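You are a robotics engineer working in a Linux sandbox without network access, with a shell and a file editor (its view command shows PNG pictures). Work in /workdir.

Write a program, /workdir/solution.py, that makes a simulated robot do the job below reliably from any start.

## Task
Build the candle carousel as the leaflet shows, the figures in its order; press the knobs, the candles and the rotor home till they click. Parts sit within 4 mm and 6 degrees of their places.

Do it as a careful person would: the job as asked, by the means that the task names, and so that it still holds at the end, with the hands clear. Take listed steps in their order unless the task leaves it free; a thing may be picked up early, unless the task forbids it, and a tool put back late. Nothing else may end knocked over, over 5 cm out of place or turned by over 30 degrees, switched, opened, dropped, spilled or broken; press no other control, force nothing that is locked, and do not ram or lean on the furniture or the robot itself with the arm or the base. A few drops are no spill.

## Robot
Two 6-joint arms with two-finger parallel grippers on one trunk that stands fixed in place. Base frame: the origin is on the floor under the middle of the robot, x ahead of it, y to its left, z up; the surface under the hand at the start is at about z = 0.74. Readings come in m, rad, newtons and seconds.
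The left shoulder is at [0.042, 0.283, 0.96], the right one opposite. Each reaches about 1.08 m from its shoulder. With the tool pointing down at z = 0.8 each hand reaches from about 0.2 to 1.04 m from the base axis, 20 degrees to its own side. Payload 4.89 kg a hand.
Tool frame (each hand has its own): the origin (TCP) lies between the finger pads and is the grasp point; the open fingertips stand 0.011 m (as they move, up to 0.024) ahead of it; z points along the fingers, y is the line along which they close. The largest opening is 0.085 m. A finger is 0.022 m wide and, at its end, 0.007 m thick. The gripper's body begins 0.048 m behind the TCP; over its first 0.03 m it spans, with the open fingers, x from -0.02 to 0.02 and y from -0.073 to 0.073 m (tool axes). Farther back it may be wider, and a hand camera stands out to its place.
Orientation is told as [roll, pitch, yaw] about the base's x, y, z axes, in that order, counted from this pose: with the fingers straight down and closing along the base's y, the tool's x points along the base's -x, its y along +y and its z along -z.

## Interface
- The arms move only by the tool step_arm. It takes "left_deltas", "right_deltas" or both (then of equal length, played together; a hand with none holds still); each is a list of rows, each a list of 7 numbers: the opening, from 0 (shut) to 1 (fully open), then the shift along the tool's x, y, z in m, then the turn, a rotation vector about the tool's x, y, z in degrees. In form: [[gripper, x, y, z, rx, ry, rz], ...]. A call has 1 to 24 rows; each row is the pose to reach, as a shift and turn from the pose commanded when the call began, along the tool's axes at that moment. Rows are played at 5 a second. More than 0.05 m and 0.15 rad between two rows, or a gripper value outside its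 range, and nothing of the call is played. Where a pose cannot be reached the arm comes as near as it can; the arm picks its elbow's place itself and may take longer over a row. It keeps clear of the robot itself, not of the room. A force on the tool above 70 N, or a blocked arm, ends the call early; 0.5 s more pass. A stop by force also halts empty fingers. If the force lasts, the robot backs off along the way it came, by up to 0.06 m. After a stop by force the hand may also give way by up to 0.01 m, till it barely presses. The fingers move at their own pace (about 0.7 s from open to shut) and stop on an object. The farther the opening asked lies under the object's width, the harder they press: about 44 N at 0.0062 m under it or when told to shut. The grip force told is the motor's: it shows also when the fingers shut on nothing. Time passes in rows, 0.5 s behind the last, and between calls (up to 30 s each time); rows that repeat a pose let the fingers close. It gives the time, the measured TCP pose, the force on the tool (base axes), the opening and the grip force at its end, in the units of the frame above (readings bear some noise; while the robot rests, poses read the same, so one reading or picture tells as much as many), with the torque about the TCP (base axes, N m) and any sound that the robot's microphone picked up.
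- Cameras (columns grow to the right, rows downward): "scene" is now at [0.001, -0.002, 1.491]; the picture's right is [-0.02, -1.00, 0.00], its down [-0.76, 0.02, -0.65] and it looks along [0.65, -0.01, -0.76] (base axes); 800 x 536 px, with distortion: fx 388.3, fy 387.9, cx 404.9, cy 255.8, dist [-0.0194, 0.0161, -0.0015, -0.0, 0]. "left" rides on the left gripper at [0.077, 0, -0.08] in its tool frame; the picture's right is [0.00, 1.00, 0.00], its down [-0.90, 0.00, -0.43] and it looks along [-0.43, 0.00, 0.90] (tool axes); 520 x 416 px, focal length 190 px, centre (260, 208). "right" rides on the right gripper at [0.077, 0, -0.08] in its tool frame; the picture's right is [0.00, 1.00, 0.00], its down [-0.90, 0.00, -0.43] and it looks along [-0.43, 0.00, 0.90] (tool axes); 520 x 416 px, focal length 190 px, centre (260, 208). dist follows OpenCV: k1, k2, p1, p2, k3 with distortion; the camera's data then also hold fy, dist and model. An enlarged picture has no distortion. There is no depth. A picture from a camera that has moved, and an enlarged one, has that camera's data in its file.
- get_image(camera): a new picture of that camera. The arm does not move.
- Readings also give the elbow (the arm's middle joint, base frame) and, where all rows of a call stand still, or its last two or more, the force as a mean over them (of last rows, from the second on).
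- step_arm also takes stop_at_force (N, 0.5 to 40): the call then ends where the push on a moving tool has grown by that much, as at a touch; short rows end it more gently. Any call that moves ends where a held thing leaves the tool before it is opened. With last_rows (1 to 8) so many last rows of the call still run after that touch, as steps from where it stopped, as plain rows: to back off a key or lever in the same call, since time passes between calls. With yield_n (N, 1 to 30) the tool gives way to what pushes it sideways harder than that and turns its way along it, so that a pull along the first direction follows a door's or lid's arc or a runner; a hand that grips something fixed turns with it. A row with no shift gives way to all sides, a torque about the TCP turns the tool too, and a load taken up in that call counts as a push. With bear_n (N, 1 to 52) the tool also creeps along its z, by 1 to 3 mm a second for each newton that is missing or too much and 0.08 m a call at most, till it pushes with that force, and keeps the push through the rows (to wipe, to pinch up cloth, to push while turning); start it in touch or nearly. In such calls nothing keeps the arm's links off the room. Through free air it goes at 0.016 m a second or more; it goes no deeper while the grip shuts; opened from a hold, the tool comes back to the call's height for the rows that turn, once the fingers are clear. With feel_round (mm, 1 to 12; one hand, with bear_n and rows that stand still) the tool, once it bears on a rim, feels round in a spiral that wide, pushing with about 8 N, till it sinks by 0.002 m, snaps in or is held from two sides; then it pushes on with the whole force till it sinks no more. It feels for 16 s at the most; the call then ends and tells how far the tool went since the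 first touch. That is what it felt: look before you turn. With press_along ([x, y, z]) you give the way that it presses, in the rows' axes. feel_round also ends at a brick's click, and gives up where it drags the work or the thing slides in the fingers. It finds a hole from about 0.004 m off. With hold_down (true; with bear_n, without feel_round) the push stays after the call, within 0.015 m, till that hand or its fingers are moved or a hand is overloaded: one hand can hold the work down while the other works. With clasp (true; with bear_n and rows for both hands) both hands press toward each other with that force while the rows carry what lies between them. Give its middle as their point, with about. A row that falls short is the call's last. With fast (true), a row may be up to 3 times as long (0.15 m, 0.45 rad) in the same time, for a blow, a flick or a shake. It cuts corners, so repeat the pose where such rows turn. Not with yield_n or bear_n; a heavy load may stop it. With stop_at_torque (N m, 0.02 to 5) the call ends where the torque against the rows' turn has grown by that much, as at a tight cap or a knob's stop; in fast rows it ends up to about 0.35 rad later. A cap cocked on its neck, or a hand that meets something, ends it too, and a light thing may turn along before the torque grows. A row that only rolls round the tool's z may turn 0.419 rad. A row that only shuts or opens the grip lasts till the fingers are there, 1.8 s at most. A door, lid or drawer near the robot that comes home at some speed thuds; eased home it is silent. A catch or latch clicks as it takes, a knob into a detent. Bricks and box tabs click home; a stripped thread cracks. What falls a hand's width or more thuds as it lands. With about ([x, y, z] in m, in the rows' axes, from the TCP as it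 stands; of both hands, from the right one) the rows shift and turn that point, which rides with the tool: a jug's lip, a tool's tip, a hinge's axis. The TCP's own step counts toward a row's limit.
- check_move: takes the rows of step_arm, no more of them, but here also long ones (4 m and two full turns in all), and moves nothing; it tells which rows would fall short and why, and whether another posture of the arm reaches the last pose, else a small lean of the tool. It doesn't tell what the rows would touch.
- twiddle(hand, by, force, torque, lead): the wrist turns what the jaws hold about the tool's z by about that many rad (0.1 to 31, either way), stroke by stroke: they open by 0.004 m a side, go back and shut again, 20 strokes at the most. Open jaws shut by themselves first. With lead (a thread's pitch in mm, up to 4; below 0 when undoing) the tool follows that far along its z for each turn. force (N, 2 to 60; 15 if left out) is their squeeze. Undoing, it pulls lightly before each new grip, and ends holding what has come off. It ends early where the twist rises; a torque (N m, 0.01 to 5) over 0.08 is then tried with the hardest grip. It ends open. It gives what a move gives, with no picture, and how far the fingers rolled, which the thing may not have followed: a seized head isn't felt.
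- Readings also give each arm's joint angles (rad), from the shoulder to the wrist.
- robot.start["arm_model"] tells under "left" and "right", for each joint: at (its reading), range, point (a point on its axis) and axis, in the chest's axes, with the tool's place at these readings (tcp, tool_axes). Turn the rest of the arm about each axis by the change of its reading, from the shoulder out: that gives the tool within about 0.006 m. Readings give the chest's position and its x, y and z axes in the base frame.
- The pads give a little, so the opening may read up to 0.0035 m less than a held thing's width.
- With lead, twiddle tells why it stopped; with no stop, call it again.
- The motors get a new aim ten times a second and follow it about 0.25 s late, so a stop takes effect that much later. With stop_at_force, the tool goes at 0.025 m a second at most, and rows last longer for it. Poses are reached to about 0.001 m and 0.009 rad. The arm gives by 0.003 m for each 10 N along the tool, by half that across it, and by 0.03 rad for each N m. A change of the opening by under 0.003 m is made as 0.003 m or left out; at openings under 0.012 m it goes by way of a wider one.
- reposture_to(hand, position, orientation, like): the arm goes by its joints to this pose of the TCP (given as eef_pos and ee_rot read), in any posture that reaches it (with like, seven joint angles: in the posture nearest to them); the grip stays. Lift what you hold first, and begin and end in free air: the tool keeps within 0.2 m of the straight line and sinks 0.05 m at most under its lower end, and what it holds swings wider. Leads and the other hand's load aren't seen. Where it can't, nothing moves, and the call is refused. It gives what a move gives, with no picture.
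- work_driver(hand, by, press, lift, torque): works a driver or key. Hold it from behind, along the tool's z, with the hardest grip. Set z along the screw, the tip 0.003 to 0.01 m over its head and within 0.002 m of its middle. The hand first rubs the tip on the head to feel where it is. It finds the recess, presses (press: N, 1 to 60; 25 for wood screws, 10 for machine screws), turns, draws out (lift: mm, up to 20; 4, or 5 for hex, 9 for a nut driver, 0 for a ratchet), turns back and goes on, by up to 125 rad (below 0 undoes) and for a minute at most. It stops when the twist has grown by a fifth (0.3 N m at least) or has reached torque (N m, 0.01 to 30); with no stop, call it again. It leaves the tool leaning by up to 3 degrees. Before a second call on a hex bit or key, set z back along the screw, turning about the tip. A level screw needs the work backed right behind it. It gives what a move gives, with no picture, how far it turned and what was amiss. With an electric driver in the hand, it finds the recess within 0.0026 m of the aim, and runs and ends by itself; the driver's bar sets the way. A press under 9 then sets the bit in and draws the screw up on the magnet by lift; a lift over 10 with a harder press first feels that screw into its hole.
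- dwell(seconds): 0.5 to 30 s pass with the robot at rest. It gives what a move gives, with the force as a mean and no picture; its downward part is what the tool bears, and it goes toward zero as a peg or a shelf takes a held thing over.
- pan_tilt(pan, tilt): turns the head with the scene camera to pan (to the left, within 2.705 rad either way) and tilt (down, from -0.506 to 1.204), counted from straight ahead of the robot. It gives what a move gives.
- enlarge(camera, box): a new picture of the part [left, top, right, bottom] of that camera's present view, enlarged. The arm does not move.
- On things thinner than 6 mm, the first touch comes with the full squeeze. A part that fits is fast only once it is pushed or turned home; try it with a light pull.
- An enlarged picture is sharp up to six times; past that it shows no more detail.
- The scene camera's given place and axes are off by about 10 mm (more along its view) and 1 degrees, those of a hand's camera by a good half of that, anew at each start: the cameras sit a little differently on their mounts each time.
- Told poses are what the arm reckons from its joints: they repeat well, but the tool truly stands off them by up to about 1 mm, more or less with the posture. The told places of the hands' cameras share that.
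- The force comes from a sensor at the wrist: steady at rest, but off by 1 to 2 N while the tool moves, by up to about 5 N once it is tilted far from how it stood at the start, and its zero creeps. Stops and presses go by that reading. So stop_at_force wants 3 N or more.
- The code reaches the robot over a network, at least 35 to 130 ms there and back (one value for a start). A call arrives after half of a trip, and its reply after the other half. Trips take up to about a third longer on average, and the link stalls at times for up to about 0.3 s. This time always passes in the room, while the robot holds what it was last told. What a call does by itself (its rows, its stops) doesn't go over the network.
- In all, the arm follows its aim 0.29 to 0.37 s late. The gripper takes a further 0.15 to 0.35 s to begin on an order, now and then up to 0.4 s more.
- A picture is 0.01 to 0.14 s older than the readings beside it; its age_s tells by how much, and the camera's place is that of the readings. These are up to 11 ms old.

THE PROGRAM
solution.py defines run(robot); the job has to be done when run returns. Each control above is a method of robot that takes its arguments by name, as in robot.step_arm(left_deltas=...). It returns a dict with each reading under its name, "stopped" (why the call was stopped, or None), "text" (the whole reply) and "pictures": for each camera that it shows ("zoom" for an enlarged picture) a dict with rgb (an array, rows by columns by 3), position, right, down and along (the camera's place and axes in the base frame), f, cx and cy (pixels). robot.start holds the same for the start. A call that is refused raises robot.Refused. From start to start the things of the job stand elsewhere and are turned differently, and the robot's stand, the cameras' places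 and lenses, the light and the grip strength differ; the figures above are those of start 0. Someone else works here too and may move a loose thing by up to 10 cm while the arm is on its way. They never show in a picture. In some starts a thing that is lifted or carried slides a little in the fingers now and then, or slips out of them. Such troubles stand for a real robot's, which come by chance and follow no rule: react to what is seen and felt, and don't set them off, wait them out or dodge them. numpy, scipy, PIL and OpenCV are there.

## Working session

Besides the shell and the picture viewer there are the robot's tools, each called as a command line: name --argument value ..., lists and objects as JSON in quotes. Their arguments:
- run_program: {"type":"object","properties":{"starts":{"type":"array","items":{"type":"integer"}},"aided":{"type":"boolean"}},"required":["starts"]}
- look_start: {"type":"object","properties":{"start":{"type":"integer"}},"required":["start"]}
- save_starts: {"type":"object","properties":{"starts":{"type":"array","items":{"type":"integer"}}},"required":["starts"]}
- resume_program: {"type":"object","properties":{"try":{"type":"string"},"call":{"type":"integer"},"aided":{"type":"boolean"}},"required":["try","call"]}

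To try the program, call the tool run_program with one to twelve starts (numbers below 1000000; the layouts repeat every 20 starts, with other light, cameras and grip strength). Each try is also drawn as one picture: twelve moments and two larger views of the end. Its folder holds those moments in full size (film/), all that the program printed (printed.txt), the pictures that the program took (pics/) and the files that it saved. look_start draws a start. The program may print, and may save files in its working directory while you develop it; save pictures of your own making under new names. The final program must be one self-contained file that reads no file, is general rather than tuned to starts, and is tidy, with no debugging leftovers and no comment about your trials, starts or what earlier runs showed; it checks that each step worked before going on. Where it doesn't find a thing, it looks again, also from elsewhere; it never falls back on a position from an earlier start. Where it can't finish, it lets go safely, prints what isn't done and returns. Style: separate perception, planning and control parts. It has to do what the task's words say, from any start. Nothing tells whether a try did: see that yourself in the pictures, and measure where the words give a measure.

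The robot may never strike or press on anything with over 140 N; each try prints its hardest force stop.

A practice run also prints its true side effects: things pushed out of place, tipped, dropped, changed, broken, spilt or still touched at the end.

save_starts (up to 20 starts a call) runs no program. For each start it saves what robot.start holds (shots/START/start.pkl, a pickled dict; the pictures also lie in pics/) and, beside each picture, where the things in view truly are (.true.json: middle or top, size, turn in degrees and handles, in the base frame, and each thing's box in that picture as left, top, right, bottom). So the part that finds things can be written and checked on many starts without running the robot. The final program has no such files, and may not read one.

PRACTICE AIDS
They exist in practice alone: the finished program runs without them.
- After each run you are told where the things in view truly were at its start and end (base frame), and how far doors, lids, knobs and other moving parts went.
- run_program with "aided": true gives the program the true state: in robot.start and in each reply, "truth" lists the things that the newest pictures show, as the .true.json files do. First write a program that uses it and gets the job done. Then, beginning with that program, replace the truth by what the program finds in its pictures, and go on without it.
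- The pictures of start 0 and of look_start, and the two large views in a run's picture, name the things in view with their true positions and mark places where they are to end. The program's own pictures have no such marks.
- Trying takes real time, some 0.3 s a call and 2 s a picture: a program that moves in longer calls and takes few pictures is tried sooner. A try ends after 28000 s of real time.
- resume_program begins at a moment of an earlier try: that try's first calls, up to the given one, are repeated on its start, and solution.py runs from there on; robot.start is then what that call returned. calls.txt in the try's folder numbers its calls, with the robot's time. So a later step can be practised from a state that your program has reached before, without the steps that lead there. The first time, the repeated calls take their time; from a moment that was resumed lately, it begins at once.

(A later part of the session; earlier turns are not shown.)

```bash
cd /workdir; ls; wc -l src/*.py; cat mk
```

```text
build.py
mk
pics
runs
shots
solution.py
src
start0
stock_1.pkl
tmp
   145 src/arm.py
   121 src/fallen.py
    99 src/geometry.py
   108 src/job.py
    66 src/kinematics.py
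    31 src/leaflet.py
   166 src/parts.py
   552 src/planner.py
   422 src/scene.py
   265 src/search.py
   174 src/shapes.py
   441 src/skills.py
   309 src/vision.py
  2899 total
#!/bin/bash
# ./mk [python overrides]: dev build
cd /workdir; echo "$1" > tmp/over.py; python build.py tmp/dev.py tmp/over.py && python -c "import ast;ast.parse(open('solution.py').read())"
```

```bash
cd /workdir; cat src/geometry.py src/shapes.py src/parts.py src/leaflet.py
```

```text
import functools
import itertools
import re
from collections import Counter
from dataclasses import dataclass, replace

import cv2
import numpy as np
from scipy import ndimage
from scipy.spatial import cKDTree
from scipy.spatial.transform import Rotation

# ======================================================================================
# Geometry. Poses are 4 x 4 matrices; lengths are in metres and angles in radians.
# ======================================================================================

MM = 1e-3
DEG = np.pi / 180
UP = np.array([0.0, 0.0, 1.0])
END_OVER_END = np.diag([1.0, -1.0, -1.0])


def make_pose(position=(0, 0, 0), axes=None):
    pose = np.eye(4)
    pose[:3, 3] = position
    if axes is not None:
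        pose[:3, :3] = axes
    return pose


def turn(vector):
    return cv2.Rodrigues(np.asarray(vector, float))[0]


def turn_vector(axes):
    return Rotation.from_matrix(axes).as_rotvec()


def about_z(angle):
    return turn([0, 0, angle])


def inverse(pose):
    return make_pose(-pose[:3, :3].T @ pose[:3, 3], pose[:3, :3].T)


def transform(pose, points):
    return np.asarray(points) @ pose[:3, :3].T + pose[:3, 3]


def shifted(pose, shift):
    return make_pose(pose[:3, 3] + shift, pose[:3, :3])


def nudged(pose, step):
    """The pose shifted by step[:3] and turned about its own origin by step[3:]."""
    return make_pose(pose[:3, 3] + step[:3], turn(step[3:]) @ pose[:3, :3])


def offset(start, end):
    """The step that nudges one pose into another."""
    return np.r_[end[:3, 3] - start[:3, 3], turn_vector(end[:3, :3] @ start[:3, :3].T)]


def between(start, end, share):
    return nudged(start, share * offset(start, end))


def unit(vector):
    return vector / np.maximum(np.linalg.norm(vector, axis=-1, keepdims=True), 1e-12)


def heading(vector):
    return np.arctan2(vector[1], vector[0])


def wrap(angle, period=2 * np.pi):
    return (angle + period / 2) % period - period / 2


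def lean_of(pose):
    return np.arccos(np.clip(pose[2, 2], -1, 1))


def lies(pose):
    return lean_of(pose) > 45 * DEG


def stands_on_head(pose):
    return lean_of(pose) > 135 * DEG


def upright(position, yaw=0.0):
    return make_pose(position, about_z(yaw))


def tool_axes(yaw, tilt=0.0):
    """Fingers down, tipped by `tilt` toward the heading `yaw`; the camera trails behind."""
    return about_z(yaw) @ turn([0, -tilt, 0]) @ np.diag([-1.0, 1.0, -1.0])
from geometry import *
# ======================================================================================
# Shapes: solids that can tell their outline as a camera sees it.
# ======================================================================================


class Lathe:
    """A turned solid about a vertical axis, given in mm.

    profile: (radius, height) from foot to top; rims: circles that show as edges;
    bore: (radius, from height, to height) of a hole along the axis.
    """

    def __init__(self, profile, rims=(), bore=None, at=(0, 0)):
        self.profile = np.array(profile, float) * MM
        self.rims = np.array(rims, float).reshape(-1, 2) * MM
        self.bore = None if bore is None else np.array(bore, float) * MM
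        self.at = np.array([*at, 0.0]) * MM
        self.radius = self.profile[:, 0].max()
        self.low, self.high = self.profile[[0, -1], 1]
        self.centre = self.at + UP * (self.low + self.high) / 2
        self.reach = np.hypot(self.radius, (self.high - self.low) / 2)
        self.shell = np.vstack([self.ring(radius, height, 6 * MM)[0] for radius, height in self.profile])

    def contains(self, points, margin=0.0):
        local = points - self.at
        radial, height = np.hypot(local[..., 0], local[..., 1]), local[..., 2]
        wall = np.interp(height, self.profile[:, 1], self.profile[:, 0])
        inside = (radial < wall - margin) & (height > self.low + margin) & (height < self.high - margin)
        if self.bore is not None:
            radius, low, high = self.bore
            inside &= ~((radial < radius + margin) & (height > low - margin) & (height < high + margin))
        return inside

    def cuts(self, points, eye, margin):
        rays = unit(eye - points)
        first = np.maximum(np.sum((self.centre - points) * rays, axis=1) - self.reach, 0.3 * MM)
        depths = first[:, None] + np.linspace(0, 1, 60) ** 1.6 * 2 * self.reach
        return self.contains(points[:, None] + depths[..., None] * rays[:, None], margin).any(axis=1)

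    def ring(self, radius, height, spacing):
        count = int(np.clip(2 * np.pi * radius / spacing, 12, 72))
        angle = np.arange(count) * 2 * np.pi / count
        outward = np.c_[np.cos(angle), np.sin(angle), np.zeros(count)]
        return self.at + radius * outward + height * UP, outward

    def edges(self, eye, spacing):
        """Points and tangents of the rims and of the silhouette from `eye`."""
        points, tangents = [], []
        for radius, height in self.rims:
            ring, outward = self.ring(radius, height, spacing)
            points.append(ring)
            tangents.append(np.cross(UP, outward))
        closed = np.vstack([[0, self.low], self.profile, [0, self.high]])
        runs = np.diff(closed, axis=0)
        normals = unit(np.c_[runs[:, 1], -runs[:, 0]])
        for k, (radius, height) in enumerate(self.profile):
            if len(self.rims) and np.abs(self.rims - [radius, height]).max(axis=1).min() < 1e-5:
                continue
            ring, outward = self.ring(radius, height, spacing)
            below, above = (np.sum((n[0] * outward + n[1] * UP) * (eye - ring), axis=1) > 0
                            for n in normals[k:k + 2])
            points.append(ring[below != above])
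            tangents.append(np.cross(UP, outward)[below != above])
        local = eye - self.at
        for start, run, normal in zip(closed, runs, normals):
            length = np.linalg.norm(run)
            if normal[0] < 0.2 or length < 0.5 * spacing:
                continue
            cosine = (start[0] - normal[1] / normal[0] * (local[2] - start[1])) / max(np.hypot(*local[:2]), 1e-9)
            if abs(cosine) >= 1:
                continue
            count = int(np.clip(length / spacing, 1, 30))
            line = start + np.outer((np.arange(count) + 0.5) / count, run)
            for side in (-1, 1):
                angle = heading(local) + side * np.arccos(cosine)
                outward = np.array([np.cos(angle), np.sin(angle), 0])
                points.append(self.at + np.outer(line[:, 0], outward) + np.outer(line[:, 1], UP))
                tangents.append(np.tile((run[0] * outward + run[1] * UP) / length, (count, 1)))
        return np.vstack(points), np.vstack(tangents)

    def surface(self, spacing):
        outline = np.vstack([self.profile, [0, self.high]])
        travel = np.r_[0, np.cumsum(np.linalg.norm(np.diff(outline, axis=0), axis=1))]
        stops = np.linspace(0, travel[-1], int(travel[-1] / spacing) + 2)
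        radii, heights = (np.interp(stops, travel, column) for column in outline.T)
        return np.vstack([self.ring(r, h, spacing)[0] for r, h in zip(radii, heights)])


class Block:
    """A box between two corners (mm) in a frame of its own."""

    def __init__(self, low, high, frame=None):
        self.corners = np.sort(np.array([low, high], float), axis=0) * MM
        self.frame = np.eye(4) if frame is None else frame
        self.into = inverse(self.frame)
        self.middle = self.corners.mean(axis=0)
        self.half = self.corners[1] - self.middle
        self.centre = transform(self.frame, self.middle)
        self.reach = np.linalg.norm(self.half)
        self.vertices = transform(self.frame, list(itertools.product(*self.corners.T)))

    @property
    def shell(self):
        return self.edges(None, 0.02)[0] if self.reach > 0.05 else self.vertices

    def cuts(self, points, eye, margin):
        start = transform(self.into, points) - self.middle
        run = transform(self.into, eye) - self.middle - start + 1e-12
        near, far = np.sort([(side * (self.half - margin) - start) / run for side in (-1, 1)], axis=0)
        return np.maximum(near.max(axis=1), 0) < np.minimum(far.min(axis=1), 1)

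    def distance(self, points):
        excess = np.abs(transform(self.into, points) - self.middle) - self.half
        return np.linalg.norm(np.maximum(excess, 0), axis=-1) + np.minimum(excess.max(axis=-1), 0)

    def edges(self, eye, spacing):
        pairs = [[a, b] for a, b in itertools.combinations(range(8), 2) if a ^ b in (1, 2, 4)]
        return straight_edges(self.vertices[pairs], spacing)

    def surface(self, spacing):
        ticks = [np.linspace(low, high, int((high - low) / spacing) + 2) for low, high in self.corners.T]
        grid = np.stack(np.meshgrid(*ticks), axis=-1).reshape(-1, 3)
        return transform(self.frame, grid[np.isclose(np.abs(grid - self.middle), self.half).any(axis=1)])


class Vane:
    """A flat and convex plate, given by the corners of its middle plane and its thickness in metres."""

    def __init__(self, corners, thickness):
        self.centre = corners.mean(axis=0)
        self.reach = np.linalg.norm(corners - self.centre, axis=1).max() + thickness
        following = np.roll(corners, -1, axis=0)
        normal = unit(np.cross(corners[1] - corners[0], corners[2] - corners[1]))
        faces = [side * thickness / 2 * normal for side in (-1, 1)]
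        self.shell = np.vstack([corners + face for face in faces])
        self.sides = [ends for face in faces for ends in zip(corners + face, following + face)]
        self.outward = np.vstack([unit(np.cross(following - corners, normal)), normal, -normal])
        self.bounds = (self.shell @ self.outward.T).max(axis=0)

    def cuts(self, points, eye, margin):
        run = (eye - points) @ self.outward.T + 1e-12
        shares = (self.bounds - margin - points @ self.outward.T) / run
        return np.where(run < 0, shares, 0).max(axis=1).clip(0) < np.where(run > 0, shares, 1).min(axis=1).clip(max=1)

    def edges(self, eye, spacing):
        return straight_edges(self.sides, spacing)

    def surface(self, spacing):
        rim = self.edges(None, 1.5 * spacing)[0]
        return np.vstack([rim, (rim[::2] + self.centre) / 2])


def straight_edges(ends, spacing):
    """Points and tangents along straight edges, each given by its two ends."""
    points, tangents = [], []
    for start, end in ends:
        count = int(np.clip(np.linalg.norm(end - start) / spacing, 1, 30))
        points.append(start + np.outer((np.arange(count) + 0.5) / count, end - start))
        tangents.append(np.tile(unit(end - start), (count, 1)))
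    return np.vstack(points), np.vstack(tangents)


def hidden_by(solids, points, eye, margin=0.15 * MM):
    """Which points are cut off from the eye by the solids (all in one frame)."""
    hidden = np.zeros(len(points), bool)
    rays = unit(eye - points)
    for solid in solids:
        along = np.sum((solid.centre - points) * rays, axis=1)
        miss = np.linalg.norm(points + along[:, None] * rays - solid.centre, axis=1)
        near = np.flatnonzero((miss < solid.reach) & (along > -solid.reach) & ~hidden)
        if len(near):
            hidden[near] = solid.cuts(points[near], eye, margin)
    return hidden
from shapes import *
# ======================================================================================
# The kit: shapes and colours of its parts (mm, origin under the middle of the foot).
# ======================================================================================


@dataclass(eq=False)
class Kind:
    """A sort of thing.

    marks: (colour, points in mm); margins: (colour, points that lack it); symmetry: how often it repeats
    in a turn, 0 if it is round; wheel: round as a whole, so that only details show how it is turned;
    telltale: where the two ends look alike, the height of the spot that marks the top and the radius around it.
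    """
    name: str
    solids: list
    marks: list
    margins: tuple = ()
    symmetry: int = 0
    wheel: bool = False
    telltale: tuple = ()

    def __post_init__(self):
        self.cloud = np.vstack([solid.surface(max(4 * MM, solid.reach / 25)) for solid in self.solids])
        self.radius = np.hypot(*self.cloud[:, :2].T).max()
        self.height = self.cloud[:, 2].max()
        self.middle = UP * self.height / 2
        self.length = max(self.height, 2 * self.radius)
        self.hull = Block(self.cloud.min(axis=0) / MM, self.cloud.max(axis=0) / MM)
        self.colour, self.core = (self.marks[0][0], self.marks[0][1].mean(axis=0) * MM) if self.marks else ("white", None)


def circle(radius, height, count=8, phase=0.0):
    angle = phase + np.arange(count) * 2 * np.pi / count
    return np.c_[radius * np.cos(angle), radius * np.sin(angle), np.full(count, float(height))]


def column(radius, *heights):
    return np.vstack([circle(radius, height, 6) for height in heights])


def patch(xs, ys, height):
    return np.array([(x, y, height) for x in xs for y in ys], float)


def tube(outer, inner, low, high, at=(0, 0)):
    return Lathe([(outer, low), (outer, high)], [(outer, high), (inner, high)], (inner, low, high), at)


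def blade(angle):
    pitch = about_z(angle) @ turn([BLADE_PITCH, 0, 0])
    corners = np.array([(13, -4.2, 0), (70, -16, 0), (76, 0, 0), (70, 16, 0), (13, 4.2, 0)]) * MM
    return Vane(corners @ pitch.T + UP * 12 * MM, 1.5 * MM)


BLADE_PITCH = 28 * DEG
SOCKET_PLACES = np.array([(74, 0), (-74, 0)])
CUP_PLACES = np.array([(52.7, 62.8), (-52.7, 62.8), (-52.7, -62.8), (52.7, -62.8)])
PEG_PLACES = circle(36, 0, 3, 30 * DEG)[:, :2]
RACK_FLOOR = 5
RACK_PLACES = {"spindle": [(0, 0)], "post": [(-69, 0), (69, 0)],
               "candle": [(-69, 51.5), (-23, 51.5), (23, 51.5), (69, 51.5)]}

BASE = Kind(
    "base",
    [Lathe([(99.8, 0), (99.8, 14.7), (96, 18.4)], [(96, 18.4)]), tube(14.45, 10.95, 18.4, 24.5),
     *(tube(11.3, 6.3, 18.4, 31.8, place) for place in SOCKET_PLACES),
     *(tube(10.8, 7.65, 18.4, 31.1, place) for place in CUP_PLACES)],
    [("walnut", np.vstack([circle(35, 18), circle(58, 18, 12), circle(94, 18, 16)]))],
    ("walnut", circle(116, 10, 16)), symmetry=2, wheel=True)
BEARING = Kind(
    "bearing",
    [Lathe([(9, 0), (10, 1), (10, 17), (9, 18)], [(4.85, 18)], (4.0, 5, 18))],
    [("white", column(6.5, 6, 15))], ("white", np.vstack([circle(17, 9), circle(4, 34, 4)])), telltale=(18, 7))
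SPINDLE = Kind(
    "spindle",
    [Lathe([(1.2, 0), (3, 2), (3, 174), (2, 175)], [(2, 175)]), Lathe([(8, 15), (8, 21)], [(8, 21)])],
    [("brass", circle(5.5, 18)), ("white", column(1, 45, 70, 95, 120, 145, 168)[::3])], ("brass", circle(15, 18)))
TURNTABLE = Kind(
    "turntable",
    [Lathe([(51.9, 0), (51.9, 5.2), (51.3, 6)], [(51.3, 6)]), tube(8.8, 3.8, 6, 24),
     *(Lathe([(2.9, 6), (2.9, 15), (2, 16)], [(2, 16)], at=place) for place in PEG_PLACES)],
    [("pale", np.vstack([circle(25, 6), circle(46, 6, 16)]))], ("pale", circle(61, 3, 16)), symmetry=3, wheel=True)
PEG = Kind("peg", [Lathe([(2.9, 0), (2.9, 9), (2, 10)], [(2.9, 0), (2, 10)])], [])
GNOME = Kind(
    "gnome",
    [Lathe([(10.8, 0), (11.9, 1), (11.8, 12.5), (8, 28), (6.3, 30), (7.4, 32), (7.5, 36.5), (5.8, 40), (0.9, 52)],
           [(6.3, 30), (5.8, 40)])],
    [("red", np.vstack([column(8, 5, 14), column(1.5, 44)]))], ("red", circle(19, 10)))
SNOWMAN = Kind(
    "snowman",
    [Lathe([(10.2, 0), (12, 3), (12, 15), (7.4, 22.7), (9, 27.3), (8.8, 32), (7, 37), (8.9, 37), (8.9, 38.6),
            (6, 38.6), (6, 47)], [(6, 47)])],
    [("white", column(9, 5, 12)), ("black", column(3, 43))], ("white", circle(19, 10)))
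FIR = Kind(
    "fir",
    [Lathe([(11, 0), (11.9, 1), (11.9, 11.2), (8.4, 21.2), (10.4, 21.9), (5.6, 34.4), (7.4, 34.9), (0.9, 52)])],
    [("green", np.vstack([column(8, 5, 14), column(3, 28), column(1.5, 42)]))], ("green", circle(19, 10)))
POST = Kind(
    "post",
    [Lathe([(5, 0), (6, 1), (6, 14), (7.8, 14), (8.9, 19.5), (6.9, 26), (8.3, 47), (8.1, 75), (7.8, 98), (6.6, 115),
            (8.4, 123), (7.4, 126), (3.95, 126), (3.95, 147), (3, 148)], [(3, 148)])],
    [("beech", np.vstack([column(3, 5, 35, 60, 85, 118), column(1, 143)]))],
    ("beech", np.vstack([circle(15, 35), circle(15, 110), circle(3, -8, 4), circle(3, 156, 4)])))
CROSSBAR = Kind(
    "crossbar",
    [Block((-88, -12, 0), (88, 12, 10)),
     *(Lathe([(radius, 9.9), (radius, 10)], [(radius, 10)], at=(x, 0))
       for x, radius in ((-74, 4.8), (0, 4.4), (74, 4.8)))],
    [("walnut", patch((-83, -55, -20, 20, 55, 83), (-7, 7), 8))],
    ("walnut", np.vstack([patch((-70, -25, 25, 70), (-22, 22), 5), patch((-97, 97), (-5, 5), 5)])), symmetry=2)
KNOB = Kind(
    "knob",
    [Lathe([(8, 0), (9, 1), (9, 15), (6.5, 20), (2, 25)], [(4.5, 0)], (4, 0, 13))],
    [("red", np.vstack([column(6, 4, 13), column(1.5, 21)]))],
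    ("red", np.vstack([circle(15, 8), circle(12, 23), circle(4, -7, 4), circle(3, 32, 4)])))
CANDLE = Kind(
    "candle",
    [Lathe([(6, 0), (7, 1), (7, 63), (4, 66)], [(4, 66)])],
    [("red", column(3.5, 5, 22, 40, 59))],
    ("red", np.vstack([circle(14, 22), circle(14, 52), circle(3, -7, 4), circle(3, 74, 4)])), telltale=(70, 3))
ROTOR = Kind(
    "rotor",
    [Lathe([(13, 0), (14, 1), (14, 20), (7.9, 22), (7.9, 38), (4, 42)], [(14, 20), (4, 42), (3.6, 0)], (3.4, 0, 15)),
     *(blade(k * np.pi / 4) for k in range(8))],
    [("walnut", np.vstack([column(9, 18), column(4, 34)]))], ("walnut", circle(30, 14, 16)), symmetry=8, wheel=True)
RACK = Kind(
    "rack",
    [Block((-90, -20, 0), (90, 72, 20))],
    [("pale", patch((-82, -45, 0, 45, 82), (-13, 25, 66), 20)),
     ("red", np.array([(x, y, z) for x, y in RACK_PLACES["candle"] for z in (35, 60)]))],
    ("pale", np.vstack([patch((-60, 0, 60), (-32, 84), 10), patch((-102, 102), (0, 50), 10)])), symmetry=1)

# The room that the spindle may lean into as long as no crossbar holds it, and that which the figures go round in.
SWAY = Kind("sway", [Lathe([(5, 30), (19, 175)])], [])
ROUND = Kind("round", [Lathe([(48, 6), (48, 21), (45, 44), (42, 53), (37, 58)])], [])

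# A leaflet stand: a plate, and a sheet that leans back along x from the plate's front edge.
STAND_PLATE = Block((-95, -210, 0), (95, 210, 3))
STAND_SHEET = Block((-2, -210, 0), (2, 210, 299), make_pose((-95 * MM, 0, 4 * MM), turn([0, 30 * DEG, 0])))
STAND = Kind("leaflet stand", [STAND_PLATE, STAND_SHEET], [], symmetry=1)

CAMERA_PLACE = np.array([0.077, 0, -0.08])
CAMERA_BLOCKS = [Block((63, -17, -118), (102, 17, -80)), Block((30, -7, -128), (70, 7, -100))]


def finger_reach(opening):
    """How far the fingertips stand ahead of the TCP: they swing on 57 mm links."""
    sine = (opening / 2 - 5.3 * MM) / (57.15 * MM)
    return 24 * MM - 57.15 * MM * (0.9957 - np.sqrt(1 - sine ** 2))


@functools.lru_cache(64)
def hand_blocks(opening):
    """The gripper as (block, wanted extra room) in the tool frame."""
    half, tip = opening / 2 / MM, finger_reach(opening) / MM
    knuckle = 66 + 7 * opening / 0.085
    blocks = [(Block((-20, -41, -96), (20, 41, -47)), 3 * MM),
              (Block((-55, -17, -120), (-30, 17, -79)), 4 * MM),
              *((block, 5 * MM) for block in CAMERA_BLOCKS)]
    for side in (-1, 1):
        blocks += [(Block((-11, side * half, tip - 38), (11, side * (half + 7.5), tip)), 0.0),
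                   (Block((-11, side * (half + 6), tip - 42), (11, side * (half + 13.5), tip - 6)), 0.0),
                   (Block((-18, side * (half + 1), -60), (18, side * (half + 37), tip - 41)), 2 * MM),
                   (Block((-15, side * 30, -96), (15, side * knuckle, tip - 66)), 3 * MM)]
    return blocks
from parts import *
# ======================================================================================
# The leaflet's steps, in their order.
# ======================================================================================


@dataclass(eq=False)
class Step:
    """One part going onto its host (an earlier step; None for the base).

    place: where its foot ends in the host's frame, and depth: how far it slides to get there (mm).
    """
    kind: Kind
    host: "Step"
    place: tuple
    depth: float
    clicks: bool = False


BEARING_STEP = Step(BEARING, None, (0, 0, 18.4), 6.1)
SPINDLE_STEP = Step(SPINDLE, BEARING_STEP, (0, 0, 5), 13)
TURNTABLE_STEP = Step(TURNTABLE, SPINDLE_STEP, (0, 0, 22), 153)
FIGURE_STEPS = [Step(kind, TURNTABLE_STEP, (*PEG_PLACES[peg], 6), 10) for kind, peg in ((GNOME, 1), (SNOWMAN, 0), (FIR, 2))]
POST_STEPS = [Step(POST, None, (*place, 18.4), 13.4) for place in SOCKET_PLACES]
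CROSSBAR_STEP = Step(CROSSBAR, None, (0, 0, 144.4), 22)
KNOB_STEPS = [Step(KNOB, post, (0, 0, 136), 12, clicks=True) for post in POST_STEPS]
CANDLE_STEPS = [Step(CANDLE, None, (*place, 18.4), 12.7, clicks=True) for place in CUP_PLACES]
ROTOR_STEP = Step(ROTOR, SPINDLE_STEP, (0, 0, 163), 12, clicks=True)

LEAFLET = [BEARING_STEP, SPINDLE_STEP, TURNTABLE_STEP, *FIGURE_STEPS, *POST_STEPS, CROSSBAR_STEP,
           *KNOB_STEPS, *CANDLE_STEPS, ROTOR_STEP]
```

```bash
cd /workdir; cat src/vision.py
```

```text
from leaflet import *
# ======================================================================================
# Perception, part 1: views, and fitting a known shape to the edges in them.
# ======================================================================================

SHAPE_DOUBT = 0.3 * MM
MOUNT_DOUBT = (0.006, 0.006, 0.01, 0.012, 0.012, 0.012)


class Camera:
    """A hand camera: its told mount, the correction found for it, and how it sees the table's colour."""

    def __init__(self, picture, tool):
        self.mount = make_pose(CAMERA_PLACE, (inverse(tool) @ told_pose(picture))[:3, :3])
        self.optics = picture["f"], picture["cx"], picture["cy"]
        self.size = picture["rgb"].shape[1::-1]
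        self.correction = np.eye(4)
        self.table_tone = np.zeros(3)

    def box_around(self, tool, points, room):
        """The part of the picture that shows these points with some room (m) around them."""
        focal, cx, cy = self.optics
        local = transform(inverse(tool @ self.mount @ self.correction), points)
        depth = np.maximum(local[:, 2:], 0.02)
        pixels, pad = local[:, :2] / depth * focal + (cx, cy), focal * room / depth
        low, high = (pixels - pad).min(axis=0), (pixels + pad).max(axis=0)
        size = np.array(self.size, float)
        half = size / 2 * np.clip(((high - low) / size).max(), 1 / 6, 1)
        centre = np.clip((low + high) / 2, half, size - half)
        return [int(round(value)) for value in (*(centre - half), *(centre + half))]


def told_pose(picture):
    left, _, right = np.linalg.svd(np.c_[picture["right"], picture["down"], picture["along"]])
    return make_pose(picture["position"], left @ right)


def tone_of(rgb):
    """Log brightness, log red / green and log green / blue."""
    logs = np.log(rgb.astype(np.float32) + 6)
    red, green, blue = logs[..., 0], logs[..., 1], logs[..., 2]
    return np.stack([logs.mean(axis=-1), red - green, green - blue], axis=-1)


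def ramp(value, zero, one):
    return np.clip((value - zero) / (one - zero), 0, 1)


def lookup(image, pixels):
    """Bilinear samples of an image at an array of (column, row)."""
    flat = pixels.reshape(-1, 2).astype(np.float32)
    padded = np.zeros((-(-max(len(flat), 1) // 1024) * 1024, 2), np.float32)
    padded[:len(flat)] = flat
    samples = cv2.remap(image, padded.reshape(-1, 1024, 2), None, cv2.INTER_LINEAR, borderMode=cv2.BORDER_REPLICATE)
    return samples.reshape(len(padded), -1)[:len(flat)].reshape(pixels.shape[:-1] + image.shape[2:])


# Colours, told by their tone relative to the table top, which cancels the light and the camera's cast.
COLOURS = {
    "red": lambda light, red, yellow: ramp(red, 0.4, 0.65),
    "green": lambda light, red, yellow: ramp(red, -0.3, -0.5),
    "white": lambda light, red, yellow: ramp(yellow, -0.06, -0.16) * ramp(red, 0.02, -0.05)
    * ramp(red, -0.45, -0.3) * ramp(light, -0.9, -0.6),
    "black": lambda light, red, yellow: ramp(light, -0.2, -0.55) * ramp(red + yellow, -0.12, -0.3)
    * ramp(red, -0.45, -0.3),
    "walnut": lambda light, red, yellow: ramp(light, -0.12, -0.32) * ramp(red - 0.5 * yellow, 0.04, 0.12)
    * ramp(red, 0.85, 0.6),
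    "brass": lambda light, red, yellow: ramp(yellow, 0.2, 0.5) * ramp(red, -0.4, -0.25),
    "beech": lambda light, red, yellow: ramp(yellow, 0.04, 0.1) * ramp(yellow, 0.55, 0.4) * ramp(red, 0.02, 0.06)
    * ramp(red, 0.45, 0.3),
    "pale": lambda light, red, yellow: ramp(light, -0.1, 0.35) * ramp(yellow, -0.32, -0.22),
    "paper": lambda light, red, yellow: ndimage.binary_fill_holes((red + yellow < -0.18) & (light > -1.2)),
    "table": lambda light, red, yellow: ramp(np.abs(red), 0.13, 0.08) * ramp(np.abs(yellow), 0.17, 0.11)
    * ramp(light, -0.9, -0.6),
}


class View:
    """One picture with the camera's place; the hand that carries the camera, and its load, hide part of it."""

    def __init__(self, picture, camera, opening, load=None):
        self.rgb, self.camera, self.told = picture["rgb"], camera, told_pose(picture)
        self.focal = picture["f"]
        self.centre = np.array([picture["cx"], picture["cy"]]) - 0.5
        self.size = np.array(self.rgb.shape[1::-1])
        self.tool = self.told @ inverse(camera.mount)
        self.screens = [([block for block, _ in hand_blocks(opening) if block not in CAMERA_BLOCKS], self.tool)]
        if load:
            self.screens.append((load.kind.solids, self.tool @ load.pose))
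        self.cache = {}
        self.mask([])

    @property
    def pose(self):
        return self.told @ self.camera.correction

    def project(self, points):
        local = transform(inverse(self.pose), points)
        return local[..., :2] / np.maximum(local[..., 2:], 1e-3) * self.focal + self.centre

    def shows(self, pixels, border=2):
        return np.all((pixels > border) & (pixels < self.size - 1 - border), axis=-1)

    def mask(self, things):
        """Takes the pixels that the hand and these things cover out of the search for other things."""
        self.masked = np.zeros(self.rgb.shape[:2], np.uint8)
        for solids, frame in (*self.screens, *((thing.kind.solids, thing.pose) for thing in things)):
            for solid in solids:
                points = transform(frame, solid.shell)
                points = points[transform(inverse(self.pose), points)[:, 2] > 0.01]
                if len(points) > 2:
                    hull = cv2.convexHull(np.round(self.project(points)).astype(np.int32))
                    cv2.fillConvexPoly(self.masked, hull, 1)
                    cv2.polylines(self.masked, [hull], True, 1, 3)

    def pixel_size(self, point):
        return max(transform(inverse(self.pose), point)[2], 0.02) / self.focal

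    def smooth(self, blur):
        blur = round(2 * blur) / 2
        if blur not in self.cache:
            self.cache[blur] = cv2.GaussianBlur(np.log(self.rgb.astype(np.float32) + 25), (0, 0), blur)
        return self.cache[blur]

    def colour(self, name):
        if name not in self.cache:
            tone = tone_of(cv2.GaussianBlur(self.rgb, (0, 0), 0.8)) - self.camera.table_tone
            self.cache[name] = COLOURS[name](*np.moveaxis(tone, -1, 0)).astype(np.float32)
        return self.cache[name]

    def outline(self, kind, pose, others=()):
        """The visible edges of a thing, as points and tangents in its own frame."""
        place = self.pose[:3, 3]
        eye = transform(inverse(pose), place)
        spacing = max(4 * self.pixel_size(transform(pose, kind.middle)), 0.6 * MM)
        points, tangents = map(np.vstack, zip(*(solid.edges(eye, spacing) for solid in kind.solids)))
        keep = self.shows(self.project(transform(pose, points)))
        points, tangents = points[keep], tangents[keep]
        screens = [(kind.solids, pose), *self.screens, *((other.kind.solids, other.pose) for other in others)]
        for (solids, frame), margin in zip(screens, [0.15 * MM] + [-0.4 * MM] * len(screens)):
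            into = inverse(frame)
            keep = ~hidden_by(solids, transform(into @ pose, points), transform(into, place), margin)
            points, tangents = points[keep], tangents[keep]
        return points, tangents

    def normals(self, points, tangents):
        run = unit(self.project(points + 0.1 * MM * tangents) - self.project(points))
        return np.stack([run[..., 1], -run[..., 0]], axis=-1)

    def match(self, points, tangents, reach):
        """Finds an edge within `reach` pixels of each point.

        Gives how each point's image moves across its edge as the point moves, the gaps, and the contrasts.
        """
        pixels, normals = self.project(points), self.normals(points, tangents)
        offsets = np.arange(-np.ceil(2 * reach) - 3, np.ceil(2 * reach) + 4) / 2
        across = pixels[:, None] + offsets[:, None] * normals[:, None]
        along = normals[:, None, ::-1] * (1.5, -1.5)
        profile = sum(lookup(self.smooth(1.0), across + k * along) for k in (-1, 0, 1)) / 3
        slope, offsets = np.linalg.norm(profile[:, 2:] - profile[:, :-2], axis=-1), offsets[1:-1]
        peaks = (slope[:, 1:-1] >= slope[:, :-2]) & (slope[:, 1:-1] >= slope[:, 2:])
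        merit = np.sqrt(slope[:, 1:-1]) * peaks * np.exp(-(offsets[1:-1] / reach) ** 2)
        rows, best = np.arange(len(points)), merit.argmax(axis=1) + 1
        before, peak, after = (slope[rows, best + k] for k in (-1, 0, 1))
        gaps = offsets[best] + 0.25 * np.clip((before - after) / np.minimum(before - 2 * peak + after, -1e-9), -2, 2)
        return self.motion(points, normals), gaps, ramp(peak * (merit.max(axis=1) > 0), 0.012, 0.045)

    def motion(self, points, directions):
        """How fast each point's image moves in its direction as the point moves along x, y and z."""
        slant = np.sum(directions * (self.project(points) - self.centre), axis=1, keepdims=True) / self.focal
        depth = transform(inverse(self.pose), points)[:, 2:]
        return np.c_[directions, -slant] @ self.pose[:3, :3].T * self.focal / depth


@dataclass(eq=False)
class Thing:
    """A thing at a pose; quality is the share of its visible outline that was found on edges."""
    kind: Kind
    pose: np.ndarray
    quality: float = 1.0

    @property
    def middle(self):
        return transform(self.pose, self.kind.middle)

    @property
    def cloud(self):
        return transform(self.pose, self.kind.cloud)


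def shifts(*vectors):
    """Ways in which a pose may be off, as rows of (shift, turn), each one standard deviation long."""
    return np.c_[np.array(vectors, float), np.zeros((len(vectors), 3))]


def turns(pose, pivot, *vectors):
    return np.c_[np.cross(vectors, pose[:3, 3] - pivot), np.array(vectors, float)]


def best_aligned(kind, poses, views, step, others=(), pull=0.0):
    """Of nearby poses, `step` metres apart, the one whose outline lies on the most edges, with its score.

    pull: the share of its score that a pose loses for each metre that it is from the middle one.
    """
    poses = np.array(poses)
    nominal, scores = poses[len(poses) // 2], np.zeros(len(poses))
    for view in views:
        points, tangents = view.outline(kind, nominal, others)
        if len(points) < 8:
            continue
        pick = np.linspace(0, len(points) - 1, min(len(points), 220)).astype(int)
        points, tangents = points[pick], tangents[pick]
        blur = np.clip(0.45 * step / view.pixel_size(transform(nominal, kind.middle)), 1.0, 5.0)
        image = view.smooth(blur)
        for chunk in np.array_split(np.arange(len(poses)), len(poses) // 1500 + 1):
            axes = poses[chunk, :3, :3].transpose(0, 2, 1)
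            world = points @ axes + poses[chunk, None, :3, 3]
            pixels, normals = view.project(world), blur * view.normals(world, tangents @ axes)
            across, along = (np.linalg.norm(lookup(image, pixels + d) - lookup(image, pixels - d), axis=-1)
                             for d in (normals, normals[..., ::-1] * (1, -1)))
            contrast = np.maximum(across - along, 0)
            scores[chunk] += np.sum(contrast / (contrast + 0.12) * view.shows(pixels), axis=1)
    scores = (scores + 1) * (1 - pull * np.linalg.norm((poses - nominal)[:, :3] @ np.r_[kind.middle, 1], axis=1))
    return scores.max(), poses[scores.argmax()]


def edge_equations(view, pose, outline, reach):
    """Weighted least-squares rows for a shift and turn of the pose, and how many points sit on edges."""
    points, tangents = transform(pose, outline[0]), outline[1] @ pose[:3, :3].T
    doubt = SHAPE_DOUBT / view.pixel_size(points.mean(axis=0))
    reach = max(reach, 1.5 * doubt)
    motion, gaps, contrast = view.match(points, tangents, reach)
    weights = contrast / (1 + (gaps / (0.35 * reach)) ** 2) * min(1.0, 60 / len(points)) / (0.6 ** 2 + doubt ** 2)
    rows = np.c_[motion, np.cross(points - pose[:3, 3], motion)]
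    return rows, gaps, weights, np.sum(contrast * ramp(np.abs(gaps) / max(1.0, 0.7 * doubt), 1.8, 1.0))


def fit(thing, views, freedom, start=None, slack=1.5 * MM, others=()):
    """Refines a thing's pose on the edges, within `freedom` of its present pose."""
    pose = thing.pose if start is None else start
    state = np.linalg.lstsq(freedom.T, offset(thing.pose, pose), rcond=None)[0]
    for round_, share in enumerate((1, 1, 0.7, 0.5, 0.35, 0.25, 0.2, 0.2)):
        if round_ in (0, 3):
            outlines = [(view, view.outline(thing.kind, pose, others)) for view in views]
            outlines = [(view, outline) for view, outline in outlines if len(outline[0]) >= 8]
        system, pull, found = np.eye(len(state)), -state, 0.0
        for view, outline in outlines:
            reach = np.clip(share * slack / view.pixel_size(transform(pose, thing.kind.middle)), 2.0, 14.0)
            rows, gaps, weights, hits = edge_equations(view, pose, outline, reach)
            rows = rows @ freedom.T
            system, pull, found = system + rows.T * weights @ rows, pull + rows.T @ (weights * gaps), found + hits
        step = np.linalg.solve(system, pull)
        state, pose = state + step, nudged(pose, step @ freedom)
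    return Thing(thing.kind, pose, found / max(sum(len(outline[0]) for _, outline in outlines), 1))


def pose_grid(pose, *sweeps):
    """Poses around one pose; each sweep is (row of shift and turn for one step, steps to either side)."""
    ranges = [np.arange(-count, count + 1) for _, count in sweeps]
    steps = np.array(list(itertools.product(*ranges))) @ np.array([row for row, _ in sweeps])
    poses = np.tile(np.eye(4), (len(steps), 1, 1))
    poses[:, :3, :3] = Rotation.from_rotvec(steps[:, 3:]).as_matrix() @ pose[:3, :3]
    poses[:, :3, 3] = pose[:3, 3] + steps[:, :3]
    return poses


def point_equations(view, pose, points, targets):
    """Least-squares rows, gaps and weights that bring points of a thing onto given pixels."""
    points, directions = np.tile(transform(pose, points), (2, 1)), np.repeat(np.eye(2), len(points), axis=0)
    motion = view.motion(points, directions)
    gaps = np.sum((np.tile(targets, (2, 1)) - view.project(points)) * directions, axis=1)
    return np.c_[motion, np.cross(points - pose[:3, 3], motion)], gaps, np.ones(len(gaps))


def calibration_step(prior, pose, equations, base_doubt):
    """One step toward the camera mounts and the base pose that meet each (view, rows, gaps, weights)."""
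    cameras = list(dict.fromkeys(view.camera for view, *_ in equations))
    doubts = np.r_[base_doubt, np.tile(MOUNT_DOUBT, len(cameras))]
    system = np.eye(len(doubts))
    pull = -np.concatenate([offset(prior, pose), *(offset(np.eye(4), each.correction) for each in cameras)]) / doubts
    for view, rows, gaps, weights in equations:
        axes, lever = view.pose[:3, :3], pose[:3, 3] - view.pose[:3, 3]
        own = -np.c_[rows[:, :3] @ axes, (rows[:, 3:] + np.cross(lever, rows[:, :3])) @ axes]
        rows = np.hstack([rows, *(own * (each is view.camera) for each in cameras)]) * doubts
        system, pull = system + rows.T * weights @ rows, pull + rows.T @ (weights * gaps)
    steps = (np.linalg.solve(system, pull) * doubts).reshape(-1, 6)
    for camera, step in zip(cameras, steps[1:]):
        camera.correction = camera.correction @ nudged(np.eye(4), step)
    return nudged(pose, steps[0])


def calibrate(views, base, slack, base_doubt, sightings=()):
    """Finds the cameras' true mounts, with the base's pose, from views of the base from several sides.

    sightings: (view, the base where that view shows it), to start from if a mount is far off.
    """
    pose, points = base.pose, circle(70, 25) * MM
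    targets = [(view, view.project(transform(seen.pose, points))) for view, seen in sightings]
    for _ in range(3 if targets else 0):
        equations = [(view, *point_equations(view, pose, points, pixels)) for view, pixels in targets]
        pose = calibration_step(base.pose, pose, equations, base_doubt)
    for round_, share in enumerate((1, 1, 0.7, 0.5, 0.3, 0.2, 0.1, 0.1, 0.1, 0.1)):
        if round_ in (0, 4):
            outlines = [(view, view.outline(BASE, pose)) for view in views]
            outlines = [(view, outline) for view, outline in outlines if len(outline[0]) >= 40]
        reaches = [np.clip(share * slack / view.pixel_size(pose[:3, 3]), 2.0, 10.0) for view, _ in outlines]
        found = [(view, *edge_equations(view, pose, outline, reach)) for (view, outline), reach in zip(outlines, reaches)]
        pose = calibration_step(base.pose, pose, [each[:4] for each in found], base_doubt)
    return Thing(BASE, pose, sum(each[4] for each in found) / max(sum(len(outline[0]) for _, outline in outlines), 1))
```

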